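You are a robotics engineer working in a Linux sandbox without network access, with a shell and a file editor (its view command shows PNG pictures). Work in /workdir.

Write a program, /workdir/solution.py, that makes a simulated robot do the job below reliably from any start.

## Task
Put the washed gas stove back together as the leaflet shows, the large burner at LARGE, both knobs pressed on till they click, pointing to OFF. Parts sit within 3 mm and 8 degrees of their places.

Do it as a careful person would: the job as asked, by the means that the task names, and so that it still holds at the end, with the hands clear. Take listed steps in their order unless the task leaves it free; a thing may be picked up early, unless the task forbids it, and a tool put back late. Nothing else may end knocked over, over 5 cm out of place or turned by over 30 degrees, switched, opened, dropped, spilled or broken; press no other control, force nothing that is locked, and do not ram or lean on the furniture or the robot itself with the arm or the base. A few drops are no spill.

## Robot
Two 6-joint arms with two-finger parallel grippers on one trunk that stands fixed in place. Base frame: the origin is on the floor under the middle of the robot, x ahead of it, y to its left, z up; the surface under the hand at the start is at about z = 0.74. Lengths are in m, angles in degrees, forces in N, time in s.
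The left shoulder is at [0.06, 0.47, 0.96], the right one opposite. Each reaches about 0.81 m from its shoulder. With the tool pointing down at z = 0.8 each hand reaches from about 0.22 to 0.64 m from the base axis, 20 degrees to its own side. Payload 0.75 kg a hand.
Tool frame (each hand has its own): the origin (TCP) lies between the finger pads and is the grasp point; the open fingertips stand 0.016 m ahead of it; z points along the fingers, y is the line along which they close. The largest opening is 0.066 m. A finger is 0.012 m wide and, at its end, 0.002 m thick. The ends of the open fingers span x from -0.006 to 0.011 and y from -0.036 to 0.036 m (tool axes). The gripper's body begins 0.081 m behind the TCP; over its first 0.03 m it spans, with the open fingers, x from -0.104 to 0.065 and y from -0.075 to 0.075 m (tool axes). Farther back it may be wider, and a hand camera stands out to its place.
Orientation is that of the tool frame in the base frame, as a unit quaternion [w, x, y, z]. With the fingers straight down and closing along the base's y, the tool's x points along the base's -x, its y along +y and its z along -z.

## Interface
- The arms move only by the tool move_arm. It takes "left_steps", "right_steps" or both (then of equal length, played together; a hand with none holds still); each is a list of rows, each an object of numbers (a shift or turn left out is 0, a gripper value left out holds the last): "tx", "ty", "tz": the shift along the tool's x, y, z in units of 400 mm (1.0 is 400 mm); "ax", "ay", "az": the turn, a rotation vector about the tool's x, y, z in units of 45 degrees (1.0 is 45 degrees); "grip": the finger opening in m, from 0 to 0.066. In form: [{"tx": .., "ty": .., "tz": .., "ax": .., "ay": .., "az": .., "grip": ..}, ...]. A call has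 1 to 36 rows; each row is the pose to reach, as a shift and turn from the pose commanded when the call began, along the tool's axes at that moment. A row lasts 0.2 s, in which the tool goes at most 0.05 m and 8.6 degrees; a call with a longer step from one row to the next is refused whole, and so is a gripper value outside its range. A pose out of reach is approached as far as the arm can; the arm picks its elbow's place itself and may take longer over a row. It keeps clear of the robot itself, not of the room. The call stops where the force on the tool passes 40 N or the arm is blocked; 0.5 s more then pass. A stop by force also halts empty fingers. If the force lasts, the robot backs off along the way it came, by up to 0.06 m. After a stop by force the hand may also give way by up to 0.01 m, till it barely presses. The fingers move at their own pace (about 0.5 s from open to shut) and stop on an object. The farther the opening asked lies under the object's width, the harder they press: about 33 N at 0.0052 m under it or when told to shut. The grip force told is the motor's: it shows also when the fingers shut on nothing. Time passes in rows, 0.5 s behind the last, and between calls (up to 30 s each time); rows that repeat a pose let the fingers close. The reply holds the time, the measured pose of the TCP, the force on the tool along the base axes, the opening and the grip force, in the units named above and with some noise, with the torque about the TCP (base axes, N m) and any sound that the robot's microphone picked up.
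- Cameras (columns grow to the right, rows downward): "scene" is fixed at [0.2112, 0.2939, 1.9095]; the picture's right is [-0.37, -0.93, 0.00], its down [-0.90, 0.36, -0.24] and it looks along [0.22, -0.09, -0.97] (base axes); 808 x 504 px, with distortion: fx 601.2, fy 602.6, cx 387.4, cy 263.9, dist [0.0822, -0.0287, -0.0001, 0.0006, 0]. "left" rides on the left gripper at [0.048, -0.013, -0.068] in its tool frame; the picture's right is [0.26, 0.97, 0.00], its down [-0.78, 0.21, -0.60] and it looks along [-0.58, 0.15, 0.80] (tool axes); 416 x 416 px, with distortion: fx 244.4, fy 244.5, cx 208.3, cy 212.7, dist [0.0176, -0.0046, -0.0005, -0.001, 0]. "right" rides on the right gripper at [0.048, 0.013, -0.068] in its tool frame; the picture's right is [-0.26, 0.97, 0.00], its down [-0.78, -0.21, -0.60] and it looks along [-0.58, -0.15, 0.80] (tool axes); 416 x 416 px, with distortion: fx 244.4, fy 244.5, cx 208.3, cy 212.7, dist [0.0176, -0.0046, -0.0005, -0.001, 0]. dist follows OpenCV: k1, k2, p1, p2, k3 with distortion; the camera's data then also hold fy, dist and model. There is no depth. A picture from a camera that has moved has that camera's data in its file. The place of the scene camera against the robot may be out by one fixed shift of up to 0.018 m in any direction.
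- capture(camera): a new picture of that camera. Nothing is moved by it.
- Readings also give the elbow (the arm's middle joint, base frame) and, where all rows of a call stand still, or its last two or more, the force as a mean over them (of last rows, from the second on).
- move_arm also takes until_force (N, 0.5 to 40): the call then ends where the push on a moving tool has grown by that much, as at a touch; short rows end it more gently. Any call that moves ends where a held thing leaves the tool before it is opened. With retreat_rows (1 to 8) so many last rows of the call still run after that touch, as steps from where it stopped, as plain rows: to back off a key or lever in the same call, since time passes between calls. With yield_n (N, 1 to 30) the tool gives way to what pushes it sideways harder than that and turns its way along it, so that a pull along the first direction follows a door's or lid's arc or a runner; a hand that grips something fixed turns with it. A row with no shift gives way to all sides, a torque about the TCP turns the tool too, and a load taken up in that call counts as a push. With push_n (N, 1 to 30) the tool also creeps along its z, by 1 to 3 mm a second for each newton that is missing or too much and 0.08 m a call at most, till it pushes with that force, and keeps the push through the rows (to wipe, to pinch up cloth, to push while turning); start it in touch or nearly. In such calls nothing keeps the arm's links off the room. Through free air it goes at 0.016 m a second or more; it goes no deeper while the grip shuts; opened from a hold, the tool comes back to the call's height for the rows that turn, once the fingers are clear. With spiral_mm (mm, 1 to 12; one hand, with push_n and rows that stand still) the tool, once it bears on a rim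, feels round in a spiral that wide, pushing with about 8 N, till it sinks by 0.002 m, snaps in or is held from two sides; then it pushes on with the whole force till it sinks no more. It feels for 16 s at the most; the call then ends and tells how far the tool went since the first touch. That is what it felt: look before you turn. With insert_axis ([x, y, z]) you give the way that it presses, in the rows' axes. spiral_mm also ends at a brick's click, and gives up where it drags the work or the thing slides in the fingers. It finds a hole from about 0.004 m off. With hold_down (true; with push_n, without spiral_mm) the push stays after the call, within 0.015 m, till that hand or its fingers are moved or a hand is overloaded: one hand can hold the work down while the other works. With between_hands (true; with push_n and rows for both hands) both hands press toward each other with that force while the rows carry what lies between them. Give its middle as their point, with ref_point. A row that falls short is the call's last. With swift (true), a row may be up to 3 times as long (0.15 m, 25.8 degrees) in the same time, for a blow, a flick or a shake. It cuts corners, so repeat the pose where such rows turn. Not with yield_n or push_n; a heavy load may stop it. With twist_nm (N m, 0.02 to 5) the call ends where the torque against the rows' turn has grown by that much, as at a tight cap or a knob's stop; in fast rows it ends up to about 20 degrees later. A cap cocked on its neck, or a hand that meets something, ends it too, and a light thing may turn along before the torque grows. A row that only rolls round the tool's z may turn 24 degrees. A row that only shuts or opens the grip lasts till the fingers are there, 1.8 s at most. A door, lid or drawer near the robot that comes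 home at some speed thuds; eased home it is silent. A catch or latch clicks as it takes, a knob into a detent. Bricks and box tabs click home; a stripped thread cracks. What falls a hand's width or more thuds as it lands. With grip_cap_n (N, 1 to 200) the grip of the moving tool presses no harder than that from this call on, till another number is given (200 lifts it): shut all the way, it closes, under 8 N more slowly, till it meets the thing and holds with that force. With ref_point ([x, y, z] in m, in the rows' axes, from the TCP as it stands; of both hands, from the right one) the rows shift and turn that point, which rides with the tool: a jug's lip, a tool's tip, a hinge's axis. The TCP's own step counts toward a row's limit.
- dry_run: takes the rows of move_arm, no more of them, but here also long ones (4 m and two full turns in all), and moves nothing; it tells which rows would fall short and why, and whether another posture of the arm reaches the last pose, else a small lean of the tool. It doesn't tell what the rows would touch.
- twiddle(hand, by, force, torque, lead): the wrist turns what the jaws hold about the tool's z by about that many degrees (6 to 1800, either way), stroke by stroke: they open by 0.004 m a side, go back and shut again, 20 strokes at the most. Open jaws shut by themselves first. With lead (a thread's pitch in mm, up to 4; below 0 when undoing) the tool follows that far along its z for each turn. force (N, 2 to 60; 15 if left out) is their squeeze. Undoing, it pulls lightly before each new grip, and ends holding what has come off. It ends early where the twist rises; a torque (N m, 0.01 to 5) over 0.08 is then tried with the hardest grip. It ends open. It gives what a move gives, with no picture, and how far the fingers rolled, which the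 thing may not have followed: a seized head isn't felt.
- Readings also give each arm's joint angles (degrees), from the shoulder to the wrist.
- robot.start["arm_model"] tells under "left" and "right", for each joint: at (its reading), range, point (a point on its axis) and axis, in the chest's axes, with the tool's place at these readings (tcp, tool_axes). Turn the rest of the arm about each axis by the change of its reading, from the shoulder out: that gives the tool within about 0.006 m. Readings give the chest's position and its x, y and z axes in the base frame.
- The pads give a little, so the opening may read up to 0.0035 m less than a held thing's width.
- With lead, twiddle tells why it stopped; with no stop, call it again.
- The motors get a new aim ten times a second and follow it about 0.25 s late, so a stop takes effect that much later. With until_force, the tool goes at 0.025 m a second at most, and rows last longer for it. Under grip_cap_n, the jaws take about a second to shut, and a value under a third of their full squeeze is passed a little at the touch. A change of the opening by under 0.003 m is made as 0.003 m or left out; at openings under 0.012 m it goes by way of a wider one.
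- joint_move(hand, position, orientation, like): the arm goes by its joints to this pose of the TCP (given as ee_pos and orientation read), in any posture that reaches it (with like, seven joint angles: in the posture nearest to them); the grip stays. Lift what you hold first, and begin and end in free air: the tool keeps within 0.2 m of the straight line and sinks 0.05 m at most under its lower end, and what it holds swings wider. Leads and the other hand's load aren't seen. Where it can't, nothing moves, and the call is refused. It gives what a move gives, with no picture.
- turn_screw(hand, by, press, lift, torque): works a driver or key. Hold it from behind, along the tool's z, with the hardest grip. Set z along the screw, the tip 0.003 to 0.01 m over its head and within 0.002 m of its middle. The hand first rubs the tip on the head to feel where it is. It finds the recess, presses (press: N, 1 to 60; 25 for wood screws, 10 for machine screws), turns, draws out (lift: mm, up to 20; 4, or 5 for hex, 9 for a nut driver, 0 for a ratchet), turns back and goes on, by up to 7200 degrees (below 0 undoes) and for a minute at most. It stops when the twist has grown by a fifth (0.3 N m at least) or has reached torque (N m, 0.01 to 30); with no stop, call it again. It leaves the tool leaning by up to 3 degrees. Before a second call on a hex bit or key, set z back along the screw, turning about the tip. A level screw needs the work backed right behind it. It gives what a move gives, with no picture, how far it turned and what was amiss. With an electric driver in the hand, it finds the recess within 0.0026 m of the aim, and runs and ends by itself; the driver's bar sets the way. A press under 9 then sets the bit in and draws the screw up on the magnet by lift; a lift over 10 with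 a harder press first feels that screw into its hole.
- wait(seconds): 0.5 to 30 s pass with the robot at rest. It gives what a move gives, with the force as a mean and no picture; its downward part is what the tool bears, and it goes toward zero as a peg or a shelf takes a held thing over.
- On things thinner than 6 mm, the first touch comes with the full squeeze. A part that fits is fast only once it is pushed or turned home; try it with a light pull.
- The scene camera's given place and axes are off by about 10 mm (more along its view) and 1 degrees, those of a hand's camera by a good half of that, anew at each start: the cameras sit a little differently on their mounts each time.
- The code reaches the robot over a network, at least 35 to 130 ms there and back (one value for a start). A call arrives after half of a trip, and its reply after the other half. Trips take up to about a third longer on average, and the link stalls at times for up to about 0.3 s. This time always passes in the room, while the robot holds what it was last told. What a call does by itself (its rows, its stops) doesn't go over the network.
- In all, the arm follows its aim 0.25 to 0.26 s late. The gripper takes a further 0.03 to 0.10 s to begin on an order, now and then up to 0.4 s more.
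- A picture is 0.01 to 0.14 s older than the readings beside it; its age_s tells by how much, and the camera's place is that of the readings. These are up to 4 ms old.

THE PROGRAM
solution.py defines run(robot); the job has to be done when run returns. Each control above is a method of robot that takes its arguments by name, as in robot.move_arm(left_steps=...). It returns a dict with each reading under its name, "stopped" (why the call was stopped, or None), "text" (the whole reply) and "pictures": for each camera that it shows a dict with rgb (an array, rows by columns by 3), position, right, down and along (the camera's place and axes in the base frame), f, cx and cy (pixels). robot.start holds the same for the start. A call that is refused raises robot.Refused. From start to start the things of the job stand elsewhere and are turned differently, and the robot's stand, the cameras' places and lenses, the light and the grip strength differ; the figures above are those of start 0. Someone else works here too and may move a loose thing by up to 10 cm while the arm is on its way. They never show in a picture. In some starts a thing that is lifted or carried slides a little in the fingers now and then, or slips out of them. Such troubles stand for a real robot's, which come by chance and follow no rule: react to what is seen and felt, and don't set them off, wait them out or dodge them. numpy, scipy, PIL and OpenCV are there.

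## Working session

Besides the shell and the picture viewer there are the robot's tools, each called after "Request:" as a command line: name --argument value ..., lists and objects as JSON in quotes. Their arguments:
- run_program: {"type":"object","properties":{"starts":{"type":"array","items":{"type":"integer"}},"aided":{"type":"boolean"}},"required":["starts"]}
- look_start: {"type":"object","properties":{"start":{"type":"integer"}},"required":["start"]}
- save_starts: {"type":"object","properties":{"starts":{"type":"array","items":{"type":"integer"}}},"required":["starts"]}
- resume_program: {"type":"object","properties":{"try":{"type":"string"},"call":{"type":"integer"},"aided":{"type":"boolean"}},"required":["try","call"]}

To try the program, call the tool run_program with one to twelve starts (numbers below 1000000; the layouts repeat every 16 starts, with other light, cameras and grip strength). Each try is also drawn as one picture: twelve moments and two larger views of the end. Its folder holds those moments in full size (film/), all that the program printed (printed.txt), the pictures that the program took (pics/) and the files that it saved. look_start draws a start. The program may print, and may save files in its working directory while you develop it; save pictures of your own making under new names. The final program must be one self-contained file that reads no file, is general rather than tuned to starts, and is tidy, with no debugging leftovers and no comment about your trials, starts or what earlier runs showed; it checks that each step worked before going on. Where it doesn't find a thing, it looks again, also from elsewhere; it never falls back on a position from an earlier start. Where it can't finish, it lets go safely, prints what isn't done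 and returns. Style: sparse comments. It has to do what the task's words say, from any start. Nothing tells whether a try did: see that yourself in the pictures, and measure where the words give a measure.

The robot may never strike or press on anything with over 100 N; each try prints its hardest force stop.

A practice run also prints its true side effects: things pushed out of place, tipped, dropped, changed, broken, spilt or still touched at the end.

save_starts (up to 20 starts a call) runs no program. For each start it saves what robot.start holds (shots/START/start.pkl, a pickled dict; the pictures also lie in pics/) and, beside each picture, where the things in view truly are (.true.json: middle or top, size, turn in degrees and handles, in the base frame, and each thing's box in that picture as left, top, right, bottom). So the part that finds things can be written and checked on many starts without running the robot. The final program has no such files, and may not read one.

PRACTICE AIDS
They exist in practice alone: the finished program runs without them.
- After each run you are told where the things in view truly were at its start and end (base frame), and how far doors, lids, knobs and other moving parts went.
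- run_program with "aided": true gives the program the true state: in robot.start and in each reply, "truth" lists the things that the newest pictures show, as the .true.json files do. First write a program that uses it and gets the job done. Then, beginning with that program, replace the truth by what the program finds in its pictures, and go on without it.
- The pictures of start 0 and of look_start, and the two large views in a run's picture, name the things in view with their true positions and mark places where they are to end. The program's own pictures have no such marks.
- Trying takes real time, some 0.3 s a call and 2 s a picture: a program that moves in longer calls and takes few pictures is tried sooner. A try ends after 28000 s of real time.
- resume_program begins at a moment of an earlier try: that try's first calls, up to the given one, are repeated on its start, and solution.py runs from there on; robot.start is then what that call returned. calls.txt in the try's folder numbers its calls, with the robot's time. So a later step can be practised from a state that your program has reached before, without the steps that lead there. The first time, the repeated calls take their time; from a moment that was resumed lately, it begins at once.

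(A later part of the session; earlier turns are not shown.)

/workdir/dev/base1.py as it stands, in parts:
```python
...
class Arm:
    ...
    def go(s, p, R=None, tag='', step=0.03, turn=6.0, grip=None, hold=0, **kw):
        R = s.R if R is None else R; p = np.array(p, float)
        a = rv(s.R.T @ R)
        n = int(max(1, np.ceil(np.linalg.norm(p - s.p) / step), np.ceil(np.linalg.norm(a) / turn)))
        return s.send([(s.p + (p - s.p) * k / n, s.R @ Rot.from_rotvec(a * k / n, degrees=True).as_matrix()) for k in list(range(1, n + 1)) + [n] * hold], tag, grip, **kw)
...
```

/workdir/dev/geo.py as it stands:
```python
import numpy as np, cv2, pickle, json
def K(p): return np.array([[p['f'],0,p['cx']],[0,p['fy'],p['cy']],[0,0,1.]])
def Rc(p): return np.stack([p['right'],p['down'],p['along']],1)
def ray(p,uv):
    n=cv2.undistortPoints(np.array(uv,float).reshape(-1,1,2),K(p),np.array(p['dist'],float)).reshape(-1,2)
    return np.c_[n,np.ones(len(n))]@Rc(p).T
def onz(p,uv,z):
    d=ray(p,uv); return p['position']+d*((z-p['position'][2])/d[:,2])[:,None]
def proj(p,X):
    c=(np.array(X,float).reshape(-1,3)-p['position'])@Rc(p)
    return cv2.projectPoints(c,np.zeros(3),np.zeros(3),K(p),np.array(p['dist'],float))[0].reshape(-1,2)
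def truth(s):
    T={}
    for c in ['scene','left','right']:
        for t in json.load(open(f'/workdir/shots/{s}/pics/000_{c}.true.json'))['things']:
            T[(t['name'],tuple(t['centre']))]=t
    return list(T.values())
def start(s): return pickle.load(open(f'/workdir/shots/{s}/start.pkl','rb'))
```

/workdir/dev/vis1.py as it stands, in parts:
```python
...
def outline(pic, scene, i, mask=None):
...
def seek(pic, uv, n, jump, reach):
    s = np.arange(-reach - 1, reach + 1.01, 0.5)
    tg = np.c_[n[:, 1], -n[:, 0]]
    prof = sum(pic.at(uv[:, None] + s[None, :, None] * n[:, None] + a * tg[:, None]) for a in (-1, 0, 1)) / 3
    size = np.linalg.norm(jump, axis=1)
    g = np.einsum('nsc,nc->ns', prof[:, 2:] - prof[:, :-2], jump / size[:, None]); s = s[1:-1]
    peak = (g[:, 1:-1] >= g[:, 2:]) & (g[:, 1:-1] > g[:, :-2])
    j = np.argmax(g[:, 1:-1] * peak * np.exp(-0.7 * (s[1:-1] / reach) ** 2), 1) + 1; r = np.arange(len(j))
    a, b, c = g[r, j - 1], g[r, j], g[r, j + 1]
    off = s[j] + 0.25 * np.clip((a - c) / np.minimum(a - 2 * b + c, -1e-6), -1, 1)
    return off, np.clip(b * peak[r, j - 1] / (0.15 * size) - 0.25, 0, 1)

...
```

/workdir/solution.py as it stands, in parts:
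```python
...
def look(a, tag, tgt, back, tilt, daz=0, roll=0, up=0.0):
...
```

```bash
mkdir -p /workdir/src; cd /workdir; cat > src/a_geom.py <<'EOF'
"""Puts a two-burner gas stove back together in the order of its leaflet.

Every part is found and followed by fitting the outline of a simple solid model to
the pictures. The arms calibrate themselves on the stove first; each part is then
steered onto its seat by the hand camera and checked after it has been let go.
"""
import cv2
import numpy as np
from scipy.optimize import least_squares
from scipy.spatial.transform import Rotation

MM = 1e-3
DEG = np.pi / 180
BOARD_Z = 0.746
DECK = 0.056


class Miss(Exception):
    """A step did not work and has to be tried afresh."""


# ---------------------------------------------------------------- poses

def rx(a):
    c, s = np.cos(a * DEG), np.sin(a * DEG)
    return np.array([[1, 0, 0], [0, c, -s], [0, s, c]])


def ry(a):
    c, s = np.cos(a * DEG), np.sin(a * DEG)
    return np.array([[c, 0, s], [0, 1, 0], [-s, 0, c]])


def rz(a):
    c, s = np.cos(a * DEG), np.sin(a * DEG)
    return np.array([[c, -s, 0], [s, c, 0], [0, 0, 1]])


def rotvec(R):
    return Rotation.from_matrix(R).as_rotvec()


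def pose(R=None, p=(0, 0, 0)):
    T = np.eye(4)
    if R is not None:
        T[:3, :3] = R
    T[:3, 3] = p
    return T


def shift(x=0.0, y=0.0, z=0.0):
    return pose(None, (x, y, z))


def inv(T):
    return pose(T[:3, :3].T, -T[:3, :3].T @ T[:3, 3])


def apply(T, X):
    return np.asarray(X, float) @ T[:3, :3].T + T[:3, 3]


def nudge(x):
    return pose(cv2.Rodrigues(np.asarray(x[3:6], float))[0], x[:3])


def between(A, B, f):
    turn = cv2.Rodrigues(rotvec(A[:3, :3].T @ B[:3, :3]) * f)[0]
    return pose(A[:3, :3] @ turn, A[:3, 3] + f * (B[:3, 3] - A[:3, 3]))


def yaw_of(T):
    return np.arctan2(T[1, 0] - T[0, 1], T[0, 0] + T[1, 1]) / DEG


def lean_of(T):
    return np.arccos(np.clip(T[2, 2], -1, 1)) / DEG


def level(T):
    return pose(rz(yaw_of(T)), T[:3, 3])


def wrap(a, period=360):
    return (a + period / 2) % period - period / 2


def pointing(azimuth, tilt):
    """Tool axes for fingers that lean `tilt` degrees from straight down toward `azimuth`."""
    return rz(azimuth) @ ry(-tilt) @ np.diag([-1.0, 1.0, -1.0])


def spread(*sigmas):
    """Prior of a pose from three shifts in mm and three turns in degrees."""
    return np.array(sigmas, float) * [MM, MM, MM, DEG, DEG, DEG]


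def grid(*axes):
    return np.stack(np.meshgrid(*axes), -1).reshape(-1, len(axes))


# ---------------------------------------------------------------- solids (given in mm)

# How each material looks: brightness, red against blue, red against green.
ANY, BLACK, BRASS, STEEL, ALU, BOARD, BLUE, RED, WHITE = range(9)
LOOK = np.array([[1.15, 0.15, 0.1], [0.3, 0.12, 0.1], [0.9, 0.85, 0.4], [1.2, 0.28, 0.2],
                 [1.15, 0.2, 0.12], [1.15, -0.08, -0.1], [0.85, -0.65, -0.35],
                 [0.4, 0.6, 0.9], [1.6, 0.15, 0.1]])


class Tube:
    def __init__(self, material, r, z0, z1, bore=0.0, at=(0, 0)):
        self.material = material
        self.r, self.z0, self.z1, self.bore = r * MM, z0 * MM, z1 * MM, bore * MM
        self.centre = np.array([*at, 0.0]) * MM
        n = int(np.clip(3 * r, 32, 120))
        a = np.arange(n) * 2 * np.pi / n
        out, along = np.c_[np.cos(a), np.sin(a), 0 * a], np.c_[-np.sin(a), np.cos(a), 0 * a]
        self.flat = z1 - z0 < 0.3
        rims = [(r, z) for r in (self.r, self.bore) if r for z in (self.z0, self.z1)[self.flat:]]
        self.points = np.vstack([out * r + [0, 0, z] for r, z in rims]) + self.centre
        self.steps = np.vstack([along * r * 2 * np.pi / n for r, _ in rims])

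    def hit(self, eye, d):
        o = eye - self.centre
        a = d[:, 0] ** 2 + d[:, 1] ** 2 + 1e-12
        b, c = (o[0] * d[:, 0] + o[1] * d[:, 1]) / a, (o[0] ** 2 + o[1] ** 2) / a
        dz = np.where(np.abs(d[:, 2]) < 1e-9, 1e-9, d[:, 2])
        ta, tb = (self.z0 - o[2]) / dz, (self.z1 - o[2]) / dz
        half = np.sqrt(np.maximum(b * b - c + self.r ** 2 / a, 0))
        t0, t1 = np.maximum(np.minimum(ta, tb), -b - half), np.minimum(np.maximum(ta, tb), -b + half)
        if self.bore:
            half = np.sqrt(np.maximum(b * b - c + self.bore ** 2 / a, 0))
            t0 = np.where(np.abs(t0 + b) < half, half - b, t0)
        return np.where((t0 < t1) & (t0 > 0), t0, np.inf)

    def edges(self, eye):
        o = eye - self.centre
        far = np.hypot(o[0], o[1])
        if self.flat or far < self.r * 1.05:
            return self.points, self.steps
        n = max(2, int((self.z1 - self.z0) / (1.2 * MM)))
        z = np.tile(self.z0 + (np.arange(n) + 0.5) / n * (self.z1 - self.z0), 2)
        a = np.repeat(np.arctan2(o[1], o[0]) + np.array([-1, 1]) * np.arccos(self.r / far), n)
        sides = np.c_[self.r * np.cos(a), self.r * np.sin(a), z] + self.centre
        up = np.tile([0, 0, (self.z1 - self.z0) / n], (2 * n, 1))
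        return np.vstack([self.points, sides]), np.vstack([self.steps, up])


class Box:
    """A box, or a frustum where `top` gives other x and y bounds for its upper face."""

    def __init__(self, material, lo, hi, marks, yaw=0, top=None):
        self.material = material
        x0, y0, x1, y1 = top or (lo[0], lo[1], hi[0], hi[1])
        V = [(x, y, lo[2]) for y in (lo[1], hi[1]) for x in (lo[0], hi[0])]
        V = np.array(V + [(x, y, hi[2]) for y in (y0, y1) for x in (x0, x1)]) @ rz(yaw).T * MM
        a, b, c = V[np.array([(0, 2, 4), (1, 3, 5), (0, 1, 4), (2, 3, 6), (0, 1, 2), (4, 5, 6)]).T]
        N = np.cross(b - a, c - a)
        self.normals = N * (np.sign((N * (a - V.mean(0))).sum(1)) / np.linalg.norm(N, axis=1))[:, None]
        self.offsets = (self.normals * a).sum(1)
        runs = [(V[i], (V[i | bit] - V[i]) / n, k) for bit, n in zip((1, 2, 4), marks)
                for i in range(8) if not i & bit for k in range(n)]
        self.points = np.array([v + (k + 0.5) * e for v, e, k in runs]).reshape(-1, 3)
        self.steps = np.array([e for _, e, _ in runs]).reshape(-1, 3)

    def hit(self, eye, d):
        k = d @ self.normals.T
        t = (self.offsets - self.normals @ eye) / np.where(np.abs(k) < 1e-9, 1e-9, k)
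        t0, t1 = np.where(k <= -1e-9, t, -np.inf).max(1), np.where(k > -1e-9, t, np.inf).min(1)
        return np.where((t0 < t1) & (t0 > 0), t0, np.inf)

    def edges(self, eye):
        return self.points, self.steps


def finger_model(opening):
    w, body = opening / MM / 2, []
    for s in (1, -1):
        for z0, z1, marks in ((-30, 16, (8, 0, 40)), (-62, -30, (0, 0, 0))):
            ends = []
            for z in (z0, z1):
                f = (16 - z) / 46
                y = sorted((s * (w + 0.1 + 4.35 * f), s * (w + 1.85 + 19.6 * f)))
                ends.append((-2.2 - 16 * f, y[0], 7.8 + 9.4 * f, y[1]))
            body.append(Box(BLACK, (*ends[0][:2], z0), (*ends[0][2:], z1), marks, top=ends[1]))
    return body


# The stove's frame: origin in the middle of its deck, x toward its back, y to its left.
JET_X, SPINDLE_X, BURNER_Y, DOT_Y = 28.8, -86.2, 100.0, 167.4
HALF_DEPTH, HALF_WIDTH = 115.7, 201.6
TABLE = [Box(BOARD, (-330, -440, -62), (350, 440, -DECK / MM), (0, 0, 0))]


def stove_model(large):
    x, y = HALF_DEPTH, HALF_WIDTH
    body = [Box(STEEL, (-x, -y, -2), (x, y, 0), (40, 70, 0)),
            Box(RED, (3 - x, 3 - y, -45), (x - 3, y - 3, -2), (0, 0, 0))]
    for s in (1, -1):
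        body += [Tube(BRASS, 13.4, 0, 15.6, at=(JET_X, s * BURNER_Y)),
                 Tube(BRASS, 12.3, 15.6, 16.7, at=(JET_X, s * BURNER_Y)),
                 Tube(BLACK, 10.5, 0, 3.3, at=(SPINDLE_X, s * BURNER_Y)),
                 Tube(STEEL, 3.8, 3.3, 15.5, at=(SPINDLE_X, s * BURNER_Y)),
                 Tube(BLUE, 7.9 if s == large else 5.5, 0, 0.1, at=(SPINDLE_X, s * DOT_Y))]
    return body


class Kind:
    """A sort of part, in mm.

    period: turn in degrees after which it looks the same (0: round); grips: pad point and
    azimuth of the hand in the part's frame; width: thickness between the pads; seat: height
    of its foot over the deck when fitted; entry: how far over that it meets what guides it.
    """

    def __init__(self, name, body, radius, height, period, grips, width, seat, entry):
        self.name, self.body, self.period = name, body, period
        self.radius, self.height, self.width = radius * MM, height * MM, width * MM
        self.grips = [(np.array(p) * MM, azimuth) for p, azimuth in grips]
        self.seat, self.entry = seat * MM, entry * MM
        self.material = body[0].material
        self.opening = min(0.066, self.width + 0.018)


def base_kind(size, r):
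    body = [Tube(ALU, 19.6, 0, 18), Tube(ALU, r, 18, 23.7), Tube(ALU, 9.2, 23.7, 29.4, 5.6),
            Tube(BLACK, 5.6, 29.2, 29.3)]
    return Kind(size + " burner base", body, r, 29.5, 0, [((0, 0, 20.5), 0)], 2 * r, 2, 14.7)


def ring_kind(size, r):
    body = [Tube(BRASS, r, 0, 12.7, 10.8)]
    return Kind(size + " flame ring", body, r, 12.7, 0, [((0, 0, 9.5), 0)], 2 * r, 25.7, 5.8)


def cap_kind(size, r):
    body = [Tube(BLACK, r, 9.5, 15.1), Tube(BLACK, 9, 0, 9.5)]
    return Kind(size + " burner cap", body, r, 15.5, 0, [((0, 0, 12), 0)], 2 * r, 28.9, 9.5)


PAN = Kind("drip pan", [Tube(BLACK, 59.5, 0, 11.6, 57), Tube(BLACK, 57, 0, 1.6, 15.3)], 59.5, 11.6, 0,
           [((0, 58.2, 11), 0), ((0, -58.2, 11), 0)], 2.5, 0, 16.7)
SUPPORT = Kind("pan support", [Tube(BLACK, 68.1, 0, 9.2, 61)]
               + [Box(BLACK, (61.7, -3.3, 9.2), (68.2, 3.3, 47), (0, 0, 14), a) for a in range(0, 360, 90)]
               + [Box(BLACK, (34.5, -3.3, 47), (68.2, 3.3, 60.8), (14, 3, 6), a) for a in range(0, 360, 90)],
               68.5, 61, 90, [((-46, 0, 54), 0)], 6.6, 0, 11.6)
KNOB = Kind("knob", [Tube(BLACK, 18.5, 0, 5.1), Box(BLACK, (-17.5, -6.5, 5.1), (17.5, 6.5, 24.6), (20, 8, 10)),
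                     Box(WHITE, (2.7, -1.8, 24.6), (16.6, 1.8, 24.8), (12, 3, 0))],
            18.5, 24.8, 360, [((0, 0, 19), 0), ((0, 0, 19), 180)], 13, 3.3, 12.2)
BASES = base_kind("large", 28), base_kind("small", 21)
RINGS = ring_kind("large", 26.6), ring_kind("small", 19.6)
CAPS = cap_kind("large", 29), cap_kind("small", 22)
# The leaflet's steps, each as (part for the large burner, part for the small one).
STEPS = [(PAN, PAN), BASES, RINGS, CAPS, (SUPPORT, SUPPORT), (KNOB, KNOB)]
KINDS = [PAN, *BASES, *RINGS, *CAPS, SUPPORT, KNOB]


EOF
cat > src/b_vision.py <<'EOF'
# ---------------------------------------------------------------- fitting outlines
# A scene is a list of (body, pose in the camera's frame).

class Picture:
    def __init__(self, data):
        self.rgb = np.asarray(data["rgb"])
        self.size = np.array(self.rgb.shape[1::-1])
        U, _, V = np.linalg.svd(np.stack([data["right"], data["down"], data["along"]], 1))
        self.T = pose(U @ V, data["position"])
        self.K = np.array([[data["f"], 0, data["cx"]], [0, data.get("fy", data["f"]), data["cy"]], [0, 0, 1.0]])
        self.dist = np.array(data.get("dist", np.zeros(5)), float)
        r, g, b = cv2.split(cv2.GaussianBlur(self.rgb.astype(np.float32), (0, 0), 0.7))
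        total = r + g + b
        self.look = np.dstack([total / 300, 2 * (r - b) / (total + 40), 3 * (r - g) / (total + 40)])

    def pixels(self, X):
        z = np.maximum(X[..., 2], 1e-3)
        x, y = np.clip(X[..., 0] / z, -1.3, 1.3), np.clip(X[..., 1] / z, -1.3, 1.3)
        k1, k2, p1, p2, k3 = self.dist
        r2 = x * x + y * y
        g = 1 + r2 * (k1 + r2 * (k2 + r2 * k3))
        u, v = x * g + 2 * p1 * x * y + p2 * (r2 + 2 * x * x), y * g + p1 * (r2 + 2 * y * y) + 2 * p2 * x * y
        return np.stack([self.K[0, 0] * u + self.K[0, 2], self.K[1, 1] * v + self.K[1, 2]], -1)

    def rays(self, uv):
        xy = cv2.undistortPoints(np.asarray(uv, float).reshape(-1, 1, 2), self.K, self.dist).reshape(-1, 2)
        return np.c_[xy, np.ones(len(xy))]

    def within(self, uv, border=4):
        return ((uv > border) & (uv < self.size - 1 - border)).all(-1)


def sample(image, uv):
    return cv2.remap(image, uv.astype(np.float32), None, cv2.INTER_LINEAR, borderMode=cv2.BORDER_REPLICATE)


def cast(scene, rays):
    depth, material = np.full(len(rays), np.inf), np.full(len(rays), ANY)
    for body, T in scene:
        eye, d = inv(T)[:3, 3], rays @ T[:3, :3]
        for solid in body:
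            t = solid.hit(eye, d)
            nearer = t < depth
            depth[nearer], material[nearer] = t[nearer], solid.material
    return depth, material


class Outline:
    """The edge points of one body that should show, with the change of look across each."""

    def __init__(self, pic, scene, index):
        body, T = scene[index]
        eye = inv(T)[:3, 3]
        P, steps = map(np.vstack, zip(*(solid.edges(eye) for solid in body)))
        X = apply(T, P)
        uv = pic.pixels(X)
        along = (pic.pixels(apply(T, P + 0.01 * steps)) - uv) * 100
        length = np.linalg.norm(along, axis=1) + 1e-9
        normal, jump = np.c_[-along[:, 1], along[:, 0]] / length[:, None], np.zeros_like(P)
        k = np.flatnonzero((X[:, 2] > 0.02) & pic.within(uv))
        if len(k):
            rays = np.vstack([X[k] / X[k, 2:], pic.rays(uv[k] + 0.25 * normal[k]), pic.rays(uv[k] - 0.25 * normal[k])])
            depth, material = (a.reshape(3, -1) for a in cast(scene, rays))
            jump[k] = LOOK[material[1]] - LOOK[material[2]]
            k = k[(depth[0] > X[k, 2] - 0.6 * MM) & (np.linalg.norm(jump[k], axis=1) > 0.25)]
        self.index, self.P, self.uv, self.normal = index, P[k], uv[k], normal[k]
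        self.jump = jump[k] / (jump[k] ** 2).sum(1)[:, None]
        self.span = np.minimum(length[k] / 2.5, 1)

    def seek(self, pic, reach):
        """Finds the best edge within `reach` pixels across each point."""
        s = np.arange(-reach - 1, reach + 1.01, 0.5)
        line = self.uv[:, None] + s[None, :, None] * self.normal[:, None]
        side = self.normal[:, None, ::-1] * [1, -1]
        profile = sum(sample(pic.look, line + a * side) for a in (-1, 0, 1)) / 3
        g, s = np.einsum("nsc,nc->ns", profile[:, 2:] - profile[:, :-2], self.jump), s[1:-1]
        peaks = g[:, 1:-1] * ((g[:, 1:-1] >= g[:, 2:]) & (g[:, 1:-1] > g[:, :-2]))
        rows, j = np.arange(len(g)), np.argmax(peaks * np.exp(-0.7 * (s[1:-1] / reach) ** 2), 1)
        a, b, c = g[rows, j], g[rows, j + 1], g[rows, j + 2]
        offset = s[j + 1] + 0.25 * np.clip((a - c) / np.minimum(a - 2 * b + c, -1e-6), -1, 1)
        self.found = self.uv + offset[:, None] * self.normal
        self.weight = np.clip(peaks[rows, j] / 0.15 - 0.25, 0, 1) * self.span

    def misfit(self, pic, scene):
        return ((pic.pixels(apply(scene[self.index][1], self.P)) - self.found) * self.normal).sum(1)


def scan(pic, scene, index, shifts, turns=(0,), blur=1.5):
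    """Tries a body at all shifts and turns about its z, in its own frame; gives the best move."""
    soft = cv2.GaussianBlur(pic.look, (0, 0), blur)
    gx, gy = (cv2.Sobel(soft, -1, *k, scale=0.3 * blur) for k in ((1, 0), (0, 1)))
    body, T = scene[index]
    best, move = -1.0, np.eye(4)
    for turn in turns:
        o = Outline(pic, scene[:index] + [(body, T @ pose(rz(turn)))] + scene[index + 1:], index)
        if len(o.P) < 8:
            continue
        k = slice(None, None, 1 + len(o.P) // 250)
        uv = pic.pixels(apply(T, (o.P[k] @ rz(turn).T)[None] + shifts[:, None]))
        g = sample(gx, uv) * o.normal[k, :1] + sample(gy, uv) * o.normal[k, 1:]
        score = (np.clip((g * o.jump[k]).sum(2), 0, 0.6) * pic.within(uv, 1)) @ o.span[k] / (o.span[k].sum() + 5)
        if score.max() > best:
            best, move = score.max(), pose(rz(turn), shifts[score.argmax()])
    return move


class Fit:
    """Robust fit of the parameters x of build(x), a scene whose first `count` bodies are measured.

    match[i]: share of body i's outline that lies on an edge; seen[i]: length of that outline.
    """

    def __init__(self, pic, build, sigma, count=1, reaches=(6, 4, 3, 2)):
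        unit = np.eye(len(sigma))
        u, H = np.zeros(len(sigma)), unit
        for reach in reaches:
            self.match, self.seen = np.zeros(count), np.zeros(count)
            scene = build(u * sigma)
            outlines = [o for o in (Outline(pic, scene, i) for i in range(count)) if len(o.P)]
            if not outlines:
                break
            for o in outlines:
                o.seek(pic, reach)

            def misfit(u):
                scene = build(u * sigma)
                return np.concatenate([o.misfit(pic, scene) for o in outlines])

            r, weight = misfit(u), np.concatenate([o.weight for o in outlines])
            J = np.stack([(misfit(u + 1e-3 * e) - r) * 1e3 for e in unit], 1)
            step = np.zeros(len(u))
            for scale in np.geomspace(reach, max(0.6, reach / 5), 6):
                w = weight / (1 + ((r + J @ step) / scale) ** 2) ** 2 / 1.2 ** 2
                H = J.T @ (J * w[:, None]) + unit
                step = -np.linalg.solve(H, J.T @ (w * r) + u)
            u = u + step
            scene = build(u * sigma)
            for o in outlines:
                self.seen[o.index] = o.span.sum()
                self.match[o.index] = o.weight @ (np.abs(o.misfit(pic, scene)) < 1) / (o.span.sum() + 3)
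        self.x, self.cov = u * sigma, np.linalg.inv(H) * np.outer(sigma, sigma)
        self.scene = build(self.x)


def fit_body(pic, body, T, others, sigma, reaches=(6, 4, 3, 2)):
    """Refines the pose T (camera frame) of one body among others that stay."""
    fit = Fit(pic, lambda x: [(body, T @ nudge(x))] + others, sigma, 1, reaches)
    return fit.scene[0][1], fit


def find_stove(pic, camera, others):
    """Finds the two blue dots of the deck; the bigger one marks LARGE. Gives (match, pose, side)."""
    blue = (pic.look[..., 1] < -0.36) & (pic.look[..., 0] > 0.35)
    _, _, stats, centres = cv2.connectedComponentsWithStats(blue.astype(np.uint8))
    dots = []
    for area, uv in sorted(zip(stats[1:, 4], centres[1:]), key=lambda d: -d[0])[:6]:
        ray = camera[:3, :3] @ pic.rays(uv)[0]
        if ray[2] < -0.1:
            depth = (BOARD_Z + DECK - camera[2, 3]) / ray[2]
            dots.append((camera[:3, 3] + ray * depth, area * depth ** 2 / -ray[2]))
    best = 0.0, None, 1
    for left, left_area in dots:
        for right, right_area in dots:
            d = left - right
            if abs(np.linalg.norm(d) - 2 * DOT_Y * MM) < 0.04:
                large = 1 if left_area > right_area else -1
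                T = pose(rz(np.arctan2(-d[0], d[1]) / DEG), (left + right) / 2) @ shift(-SPINDLE_X * MM)
                T, fit = fit_body(pic, stove_model(large), inv(camera) @ T, others + [(TABLE, inv(camera) @ T)],
                                  spread(10, 10, 15, 1.5, 1.5, 2), (8, 6, 4, 3, 2))
                best = max(best, (fit.match[0], camera @ T, large), key=lambda b: b[0])
    return best


class TopView:
    """A picture laid flat on a level plane, with what each spot looks like."""
    CELL = 2 * MM

    def __init__(self, pic, camera, z, others):
        self.xs, self.ys = np.arange(0.16, 1.0, self.CELL), np.arange(-0.7, 0.9, self.CELL)
        X = apply(inv(camera), np.stack(np.broadcast_arrays(self.xs[:, None], self.ys[None], z), -1))
        uv = pic.pixels(X)
        shown = (X[..., 2] > 0.03) & pic.within(uv, 2)
        coarse = grid(np.arange(0, pic.size[0], 4.0), np.arange(0, pic.size[1], 4.0))
        hidden = np.isfinite(cast(others, pic.rays(coarse))[0]).reshape(-1, len(np.arange(0, pic.size[0], 4)))
        shown &= sample(cv2.dilate(hidden.astype(np.float32), np.ones((3, 3))), uv / 4) < 0.5
        bright, warm, _ = cv2.split(sample(pic.look, uv))
        bluish = shown & (warm < 0.06) & (bright > 0.6)
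        light, tint = (np.median(bright[bluish]), np.median(warm[bluish])) if bluish.sum() > 500 else (1.15, -0.08)
        black = np.clip((0.62 - bright / light) / 0.15, 0, 1)
        brass = np.clip((warm - tint - 0.55) / 0.2, 0, 1) * (bright > 0.35 * light)
        alu = np.clip((warm - tint - 0.07) / 0.08, 0, 1) * (1 - black) * (1 - brass)
        self.maps = {m: (v * shown).astype(np.float32) for m, v in ((BLACK, black), (BRASS, brass), (ALU, alu))}
        self.board = (shown * np.clip(1 - black - brass - alu, 0, 1)).astype(np.float32)

    def mean_over(self, image, inner, outer):
        n = int(outer / self.CELL) + 1
        r = np.hypot(*np.mgrid[-n:n + 1, -n:n + 1]) * self.CELL
        ring = ((r >= inner) & (r <= outer)).astype(np.float32)
        return cv2.filter2D(image, -1, ring / ring.sum(), borderType=cv2.BORDER_CONSTANT)

    def candidates(self, kind, count=5):
        """Spots where a disc or ring of the part's colour and size lies, best first."""
        own, r = self.maps[kind.material], kind.radius
        inner = {SUPPORT: 0.061, PAN: 0.02}.get(kind, 0.012 if kind in RINGS else 0)
        score = self.mean_over(own, inner, r - MM) - self.mean_over(own, r + 3 * MM, r + 9 * MM)
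        if kind is SUPPORT:
            score -= self.mean_over(own, 0.02, 0.055)
        spots = []
        while len(spots) < count and score.max() > 0.2:
            i, j = np.unravel_index(score.argmax(), score.shape)
            spots.append((score[i, j], self.xs[i], self.ys[j]))
            cv2.circle(score, (int(j), int(i)), int(r / self.CELL), 0, -1)
        return spots


def home_in(pic, kind, T, others, across, sigma, heights=(0,), turns=None):
    """Searches `across` mm round a part's pose T (camera frame) and fits it there."""
    if turns is None:
        turns = np.arange(0, kind.period, 7.5 if kind is SUPPORT else 15) if kind.period else (0,)
    cell = max(1.5, 2.5 * T[2, 3] / pic.K[0, 0] / MM / 2)
    steps = np.arange(-across, across + 0.1, cell)
    T = T @ scan(pic, [(kind.body, T)] + others, 0, grid(steps, steps, heights) * MM, turns,
                 1.0 if T[2, 3] > 0.5 else 2.0)
    sigma = sigma * [1, 1, 1, 1, 1, 1 if kind.period else 1e-6]
    return fit_body(pic, kind.body, T, others, sigma, (3, 2, 2) if T[2, 3] > 0.5 else (7, 5, 3, 2))


def find_parts(pic, camera, z, others, backdrop, kinds=KINDS):
    """All parts that stand on the plane at height z, as (score, kind, pose), best first."""
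    view, found = TopView(pic, camera, z + 0.014, others), []
    for kind in kinds:
        for score, x, y in view.candidates(kind):
            T, fit = home_in(pic, kind, inv(camera) @ shift(x, y, z), others + backdrop, 9, spread(5, 5, 2, 0.3, 0.3, 8))
            if fit.match[0] > 0.4 and fit.seen[0] > 10:
                found.append((fit.match[0] + score, kind, level(camera @ T)))
    kept = []
    for score, kind, T in sorted(found, key=lambda f: -f[0]):
        if all(np.linalg.norm((T - U)[:2, 3]) > 0.75 * (kind.radius + k.radius) for _, k, U in kept):
            kept.append((score, kind, T))
    return kept, view


EOF
cat > tmp/det.py <<'EOF'
import sys,time; sys.path.insert(0,'dev')
import geo
exec(open('src/a_geom.py').read()+open('src/b_vision.py').read())
for s in list(range(16))+[16,19,23,35]:
    t0=time.time(); d=geo.start(s); pic=Picture(d['pictures']['scene']); TR=geo.truth(s)
    st=[t for t in TR if 'gas stove' in t['name']][0]; R=rz(st['yaw']+90); TS=pose(R,np.array(st['centre'])*[1,1,0]+[0,0,.802]+R@[-0.007,0,0])
    m,S,large=find_stove(pic,pic.T,[])
    if S is None:
        body=stove_model(1); T=inv(pic.T)@TS; T=T@scan(pic,[(body,T)],0,grid(np.arange(-50,50,3.),np.arange(-50,50,3.),[0])*MM,(-2,-1,0,1,2))
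        T,f=fit_body(pic,body,T,[(TABLE,T)],spread(10,10,15,1.5,1.5,2),(8,6,4,3,2)); S=pic.T@T
    body=stove_model(1); T0=inv(pic.T)@S
    cam=TS@inv(T0)
    K,view=find_parts(pic,cam,.746,[(body,T0)],[(TABLE,T0)])
    out=[]
    for sc,k,T in K:
        t=min(TR,key=lambda t:np.linalg.norm(T[:2,3]-t['centre'][:2])); e=np.linalg.norm(T[:2,3]-t['centre'][:2])*1e3
        ok=k.name in t['name'] and e<15
        out.append(f"{sc:.1f}/{e:.0f}"+(f"y{wrap(yaw_of(T)-t['yaw'],k.period):.0f}" if k.period else '') if ok else f"BAD({k.name},{sc:.2f},{T[:2,3].round(2)},{t['name'] if e<30 else ''})")
    print(s,round(m,2),large,f'{time.time()-t0:.1f}s',' '.join(out))
EOF
python3 tmp/det.py
```

```text
0 0.81 1 3.4s 1.8/1 1.8/1y91 1.8/1 1.8/1 1.7/1y89 1.6/1 1.6/3y45 1.5/1 1.5/3y45 BAD(knob,1.47,[0.79 0.03],) BAD(knob,1.44,[0.79 0.09],) 1.3/2 1.2/2 0.8/3
1 0.0 1 3.4s 1.8/0 1.8/4y45 1.7/5y-44 1.7/1y92 1.6/3 1.6/1 1.5/2 BAD(knob,1.48,[0.78 0.07],) BAD(knob,1.36,[0.78 0.12],) BAD(knob,1.12,[0.31 0.3 ],stove knob) BAD(small flame ring,0.92,[0.31 0.78],)
2 0.89 1 3.2s 1.9/2 1.8/2 1.8/4y44 1.7/2 1.7/1 1.7/3y44 BAD(knob,1.50,[0.79 0.07],) BAD(knob,1.46,[0.79 0.01],) 1.4/1 1.3/1 1.3/5
3 0.96 1 3.2s 1.9/4 1.8/2y88 1.8/2y95 1.7/5y45 1.7/2y45 1.7/4 1.7/3 1.7/2 1.7/2 BAD(knob,1.45,[0.86 0.07],) 1.4/2 BAD(knob,1.36,[0.87 0.01],) 1.3/2 1.2/4
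4 0.92 1 3.2s 1.8/2y93 1.7/5y-45 1.7/1 1.6/2 1.5/2 BAD(knob,1.50,[ 0.8  -0.05],) 1.5/3 1.5/4y-45 BAD(knob,1.45,[ 0.8  -0.11],) 1.1/5 1.0/2 BAD(small flame ring,1.01,[0.36 0.58],) BAD(small burner base,0.99,[0.97 0.18],)
5 0.0 1 3.2s 1.8/2y93 1.8/4 1.8/2y90 1.8/6y45 1.7/1 1.7/1 1.7/2 1.6/1 BAD(knob,1.54,[0.76 0.  ],) BAD(knob,1.54,[0.76 0.06],) 1.4/2
6 0.0 1 3.3s 1.9/0 1.8/1y92 1.8/4y45 1.6/2 1.5/5 BAD(knob,1.44,[0.79 0.02],) 1.4/3y-45 BAD(knob,1.37,[0.79 0.07],) 1.2/1 1.1/1 BAD(small burner cap,1.11,[0.34 0.24],stove knob)
7 0.0 1 3.2s 1.8/2 1.8/2y91 1.7/2y90 1.7/4 1.7/2 1.7/4 1.6/2 1.6/2 1.6/5y44 1.5/1 1.5/3
8 0.0 1 3.3s 1.7/3y-44 1.7/1y88 1.7/6y-45 1.7/1 1.7/1 BAD(knob,1.49,[0.76 0.07],) 1.5/1 BAD(knob,1.37,[0.76 0.01],) 1.3/4 BAD(small flame ring,1.03,[0.37 0.73],) 1.0/2 0.9/2
9 0.84 1 3.1s 1.8/2y95 1.8/3y45 1.8/3 1.7/1 1.7/3 1.5/1 BAD(knob,1.50,[ 0.76 -0.05],) BAD(knob,1.46,[ 0.76 -0.11],) 1.4/4y45 1.4/2 1.3/2 BAD(knob,1.18,[ 0.32 -0.52],)
10 0.91 1 3.1s 1.8/1 1.8/3 1.8/1 1.8/4y45 1.7/3y45 1.7/2 1.7/2 1.6/3 1.5/2 BAD(knob,1.45,[0.85 0.1 ],) BAD(knob,1.44,[0.85 0.05],)
11 0.68 1 3.3s 1.9/0 1.9/2 1.9/1 1.8/1y89 1.8/3 1.7/2y45 1.6/0 BAD(knob,1.48,[0.75 0.12],) 1.5/5y45 BAD(knob,1.44,[0.75 0.07],) 1.3/3 1.2/1
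12 0.0 1 3.3s 1.9/4 1.9/3 1.7/4y-44 1.7/3y89 1.7/5 1.6/2 1.6/5 1.5/3 BAD(small burner cap,1.43,[0.81 0.13],) BAD(small burner cap,1.35,[0.8  0.07],) 1.3/8
13 0.92 1 3.1s 1.9/2 1.9/1 1.8/3y-45 1.8/4y-45 1.7/1y96 1.7/1 1.6/1 1.5/1y93 1.5/1 BAD(knob,1.45,[0.82 0.12],) BAD(knob,1.39,[0.82 0.06],) BAD(small flame ring,0.96,[0.36 0.78],)
14 0.93 1 3.1s 1.8/2y44 1.7/1 1.7/2 1.7/3y45 1.6/1 BAD(knob,1.56,[0.8  0.01],) 1.5/1y93 1.5/2 BAD(knob,1.51,[ 0.8  -0.05],) 1.3/2 1.2/4 1.1/1
15 0.85 1 3.1s 1.9/3 1.9/1 1.8/1y45 1.7/6y45 1.7/3 1.7/3 1.6/1 BAD(knob,1.48,[0.78 0.1 ],) 1.4/2 BAD(knob,1.39,[0.78 0.15],) 1.4/1 BAD(knob,1.21,[0.24 0.32],) 1.0/2 BAD(small flame ring,0.97,[0.37 0.83],)
16 0.88 1 3.2s 1.8/1y91 1.8/3y-45 1.7/6y45 1.7/2 1.6/2 BAD(knob,1.44,[0.79 0.04],) BAD(knob,1.42,[0.79 0.09],) 1.2/2 1.2/1 1.1/1
19 0.96 1 3.2s 1.8/2 1.8/2y97 1.7/4y45 1.7/3 1.7/3y-45 1.6/1 1.6/3 1.5/2 BAD(knob,1.47,[0.87 0.08],) BAD(knob,1.45,[0.87 0.02],) 1.4/1 BAD(small flame ring,0.95,[0.41 0.73],)
23 0.0 1 3.2s 1.8/1y93 1.7/0 1.7/1y85 1.7/1 1.6/4y44 1.6/1 1.6/0 BAD(knob,1.45,[0.75 0.08],) BAD(knob,1.43,[0.75 0.02],) 1.4/2 1.4/2 BAD(large burner cap,1.01,[0.64 0.38],) 1.0/1 0.9/2
35 0.93 1 3.3s 1.9/4 1.9/4 1.8/2 1.8/4y45 1.7/2y95 1.7/1y45 1.7/2 1.6/2 1.5/2 1.5/2y90 1.4/4 BAD(knob,1.35,[0.86 0.07],) BAD(knob,1.31,[0.87 0.01],) BAD(large flame ring,0.98,[0.46 0.72],)
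```

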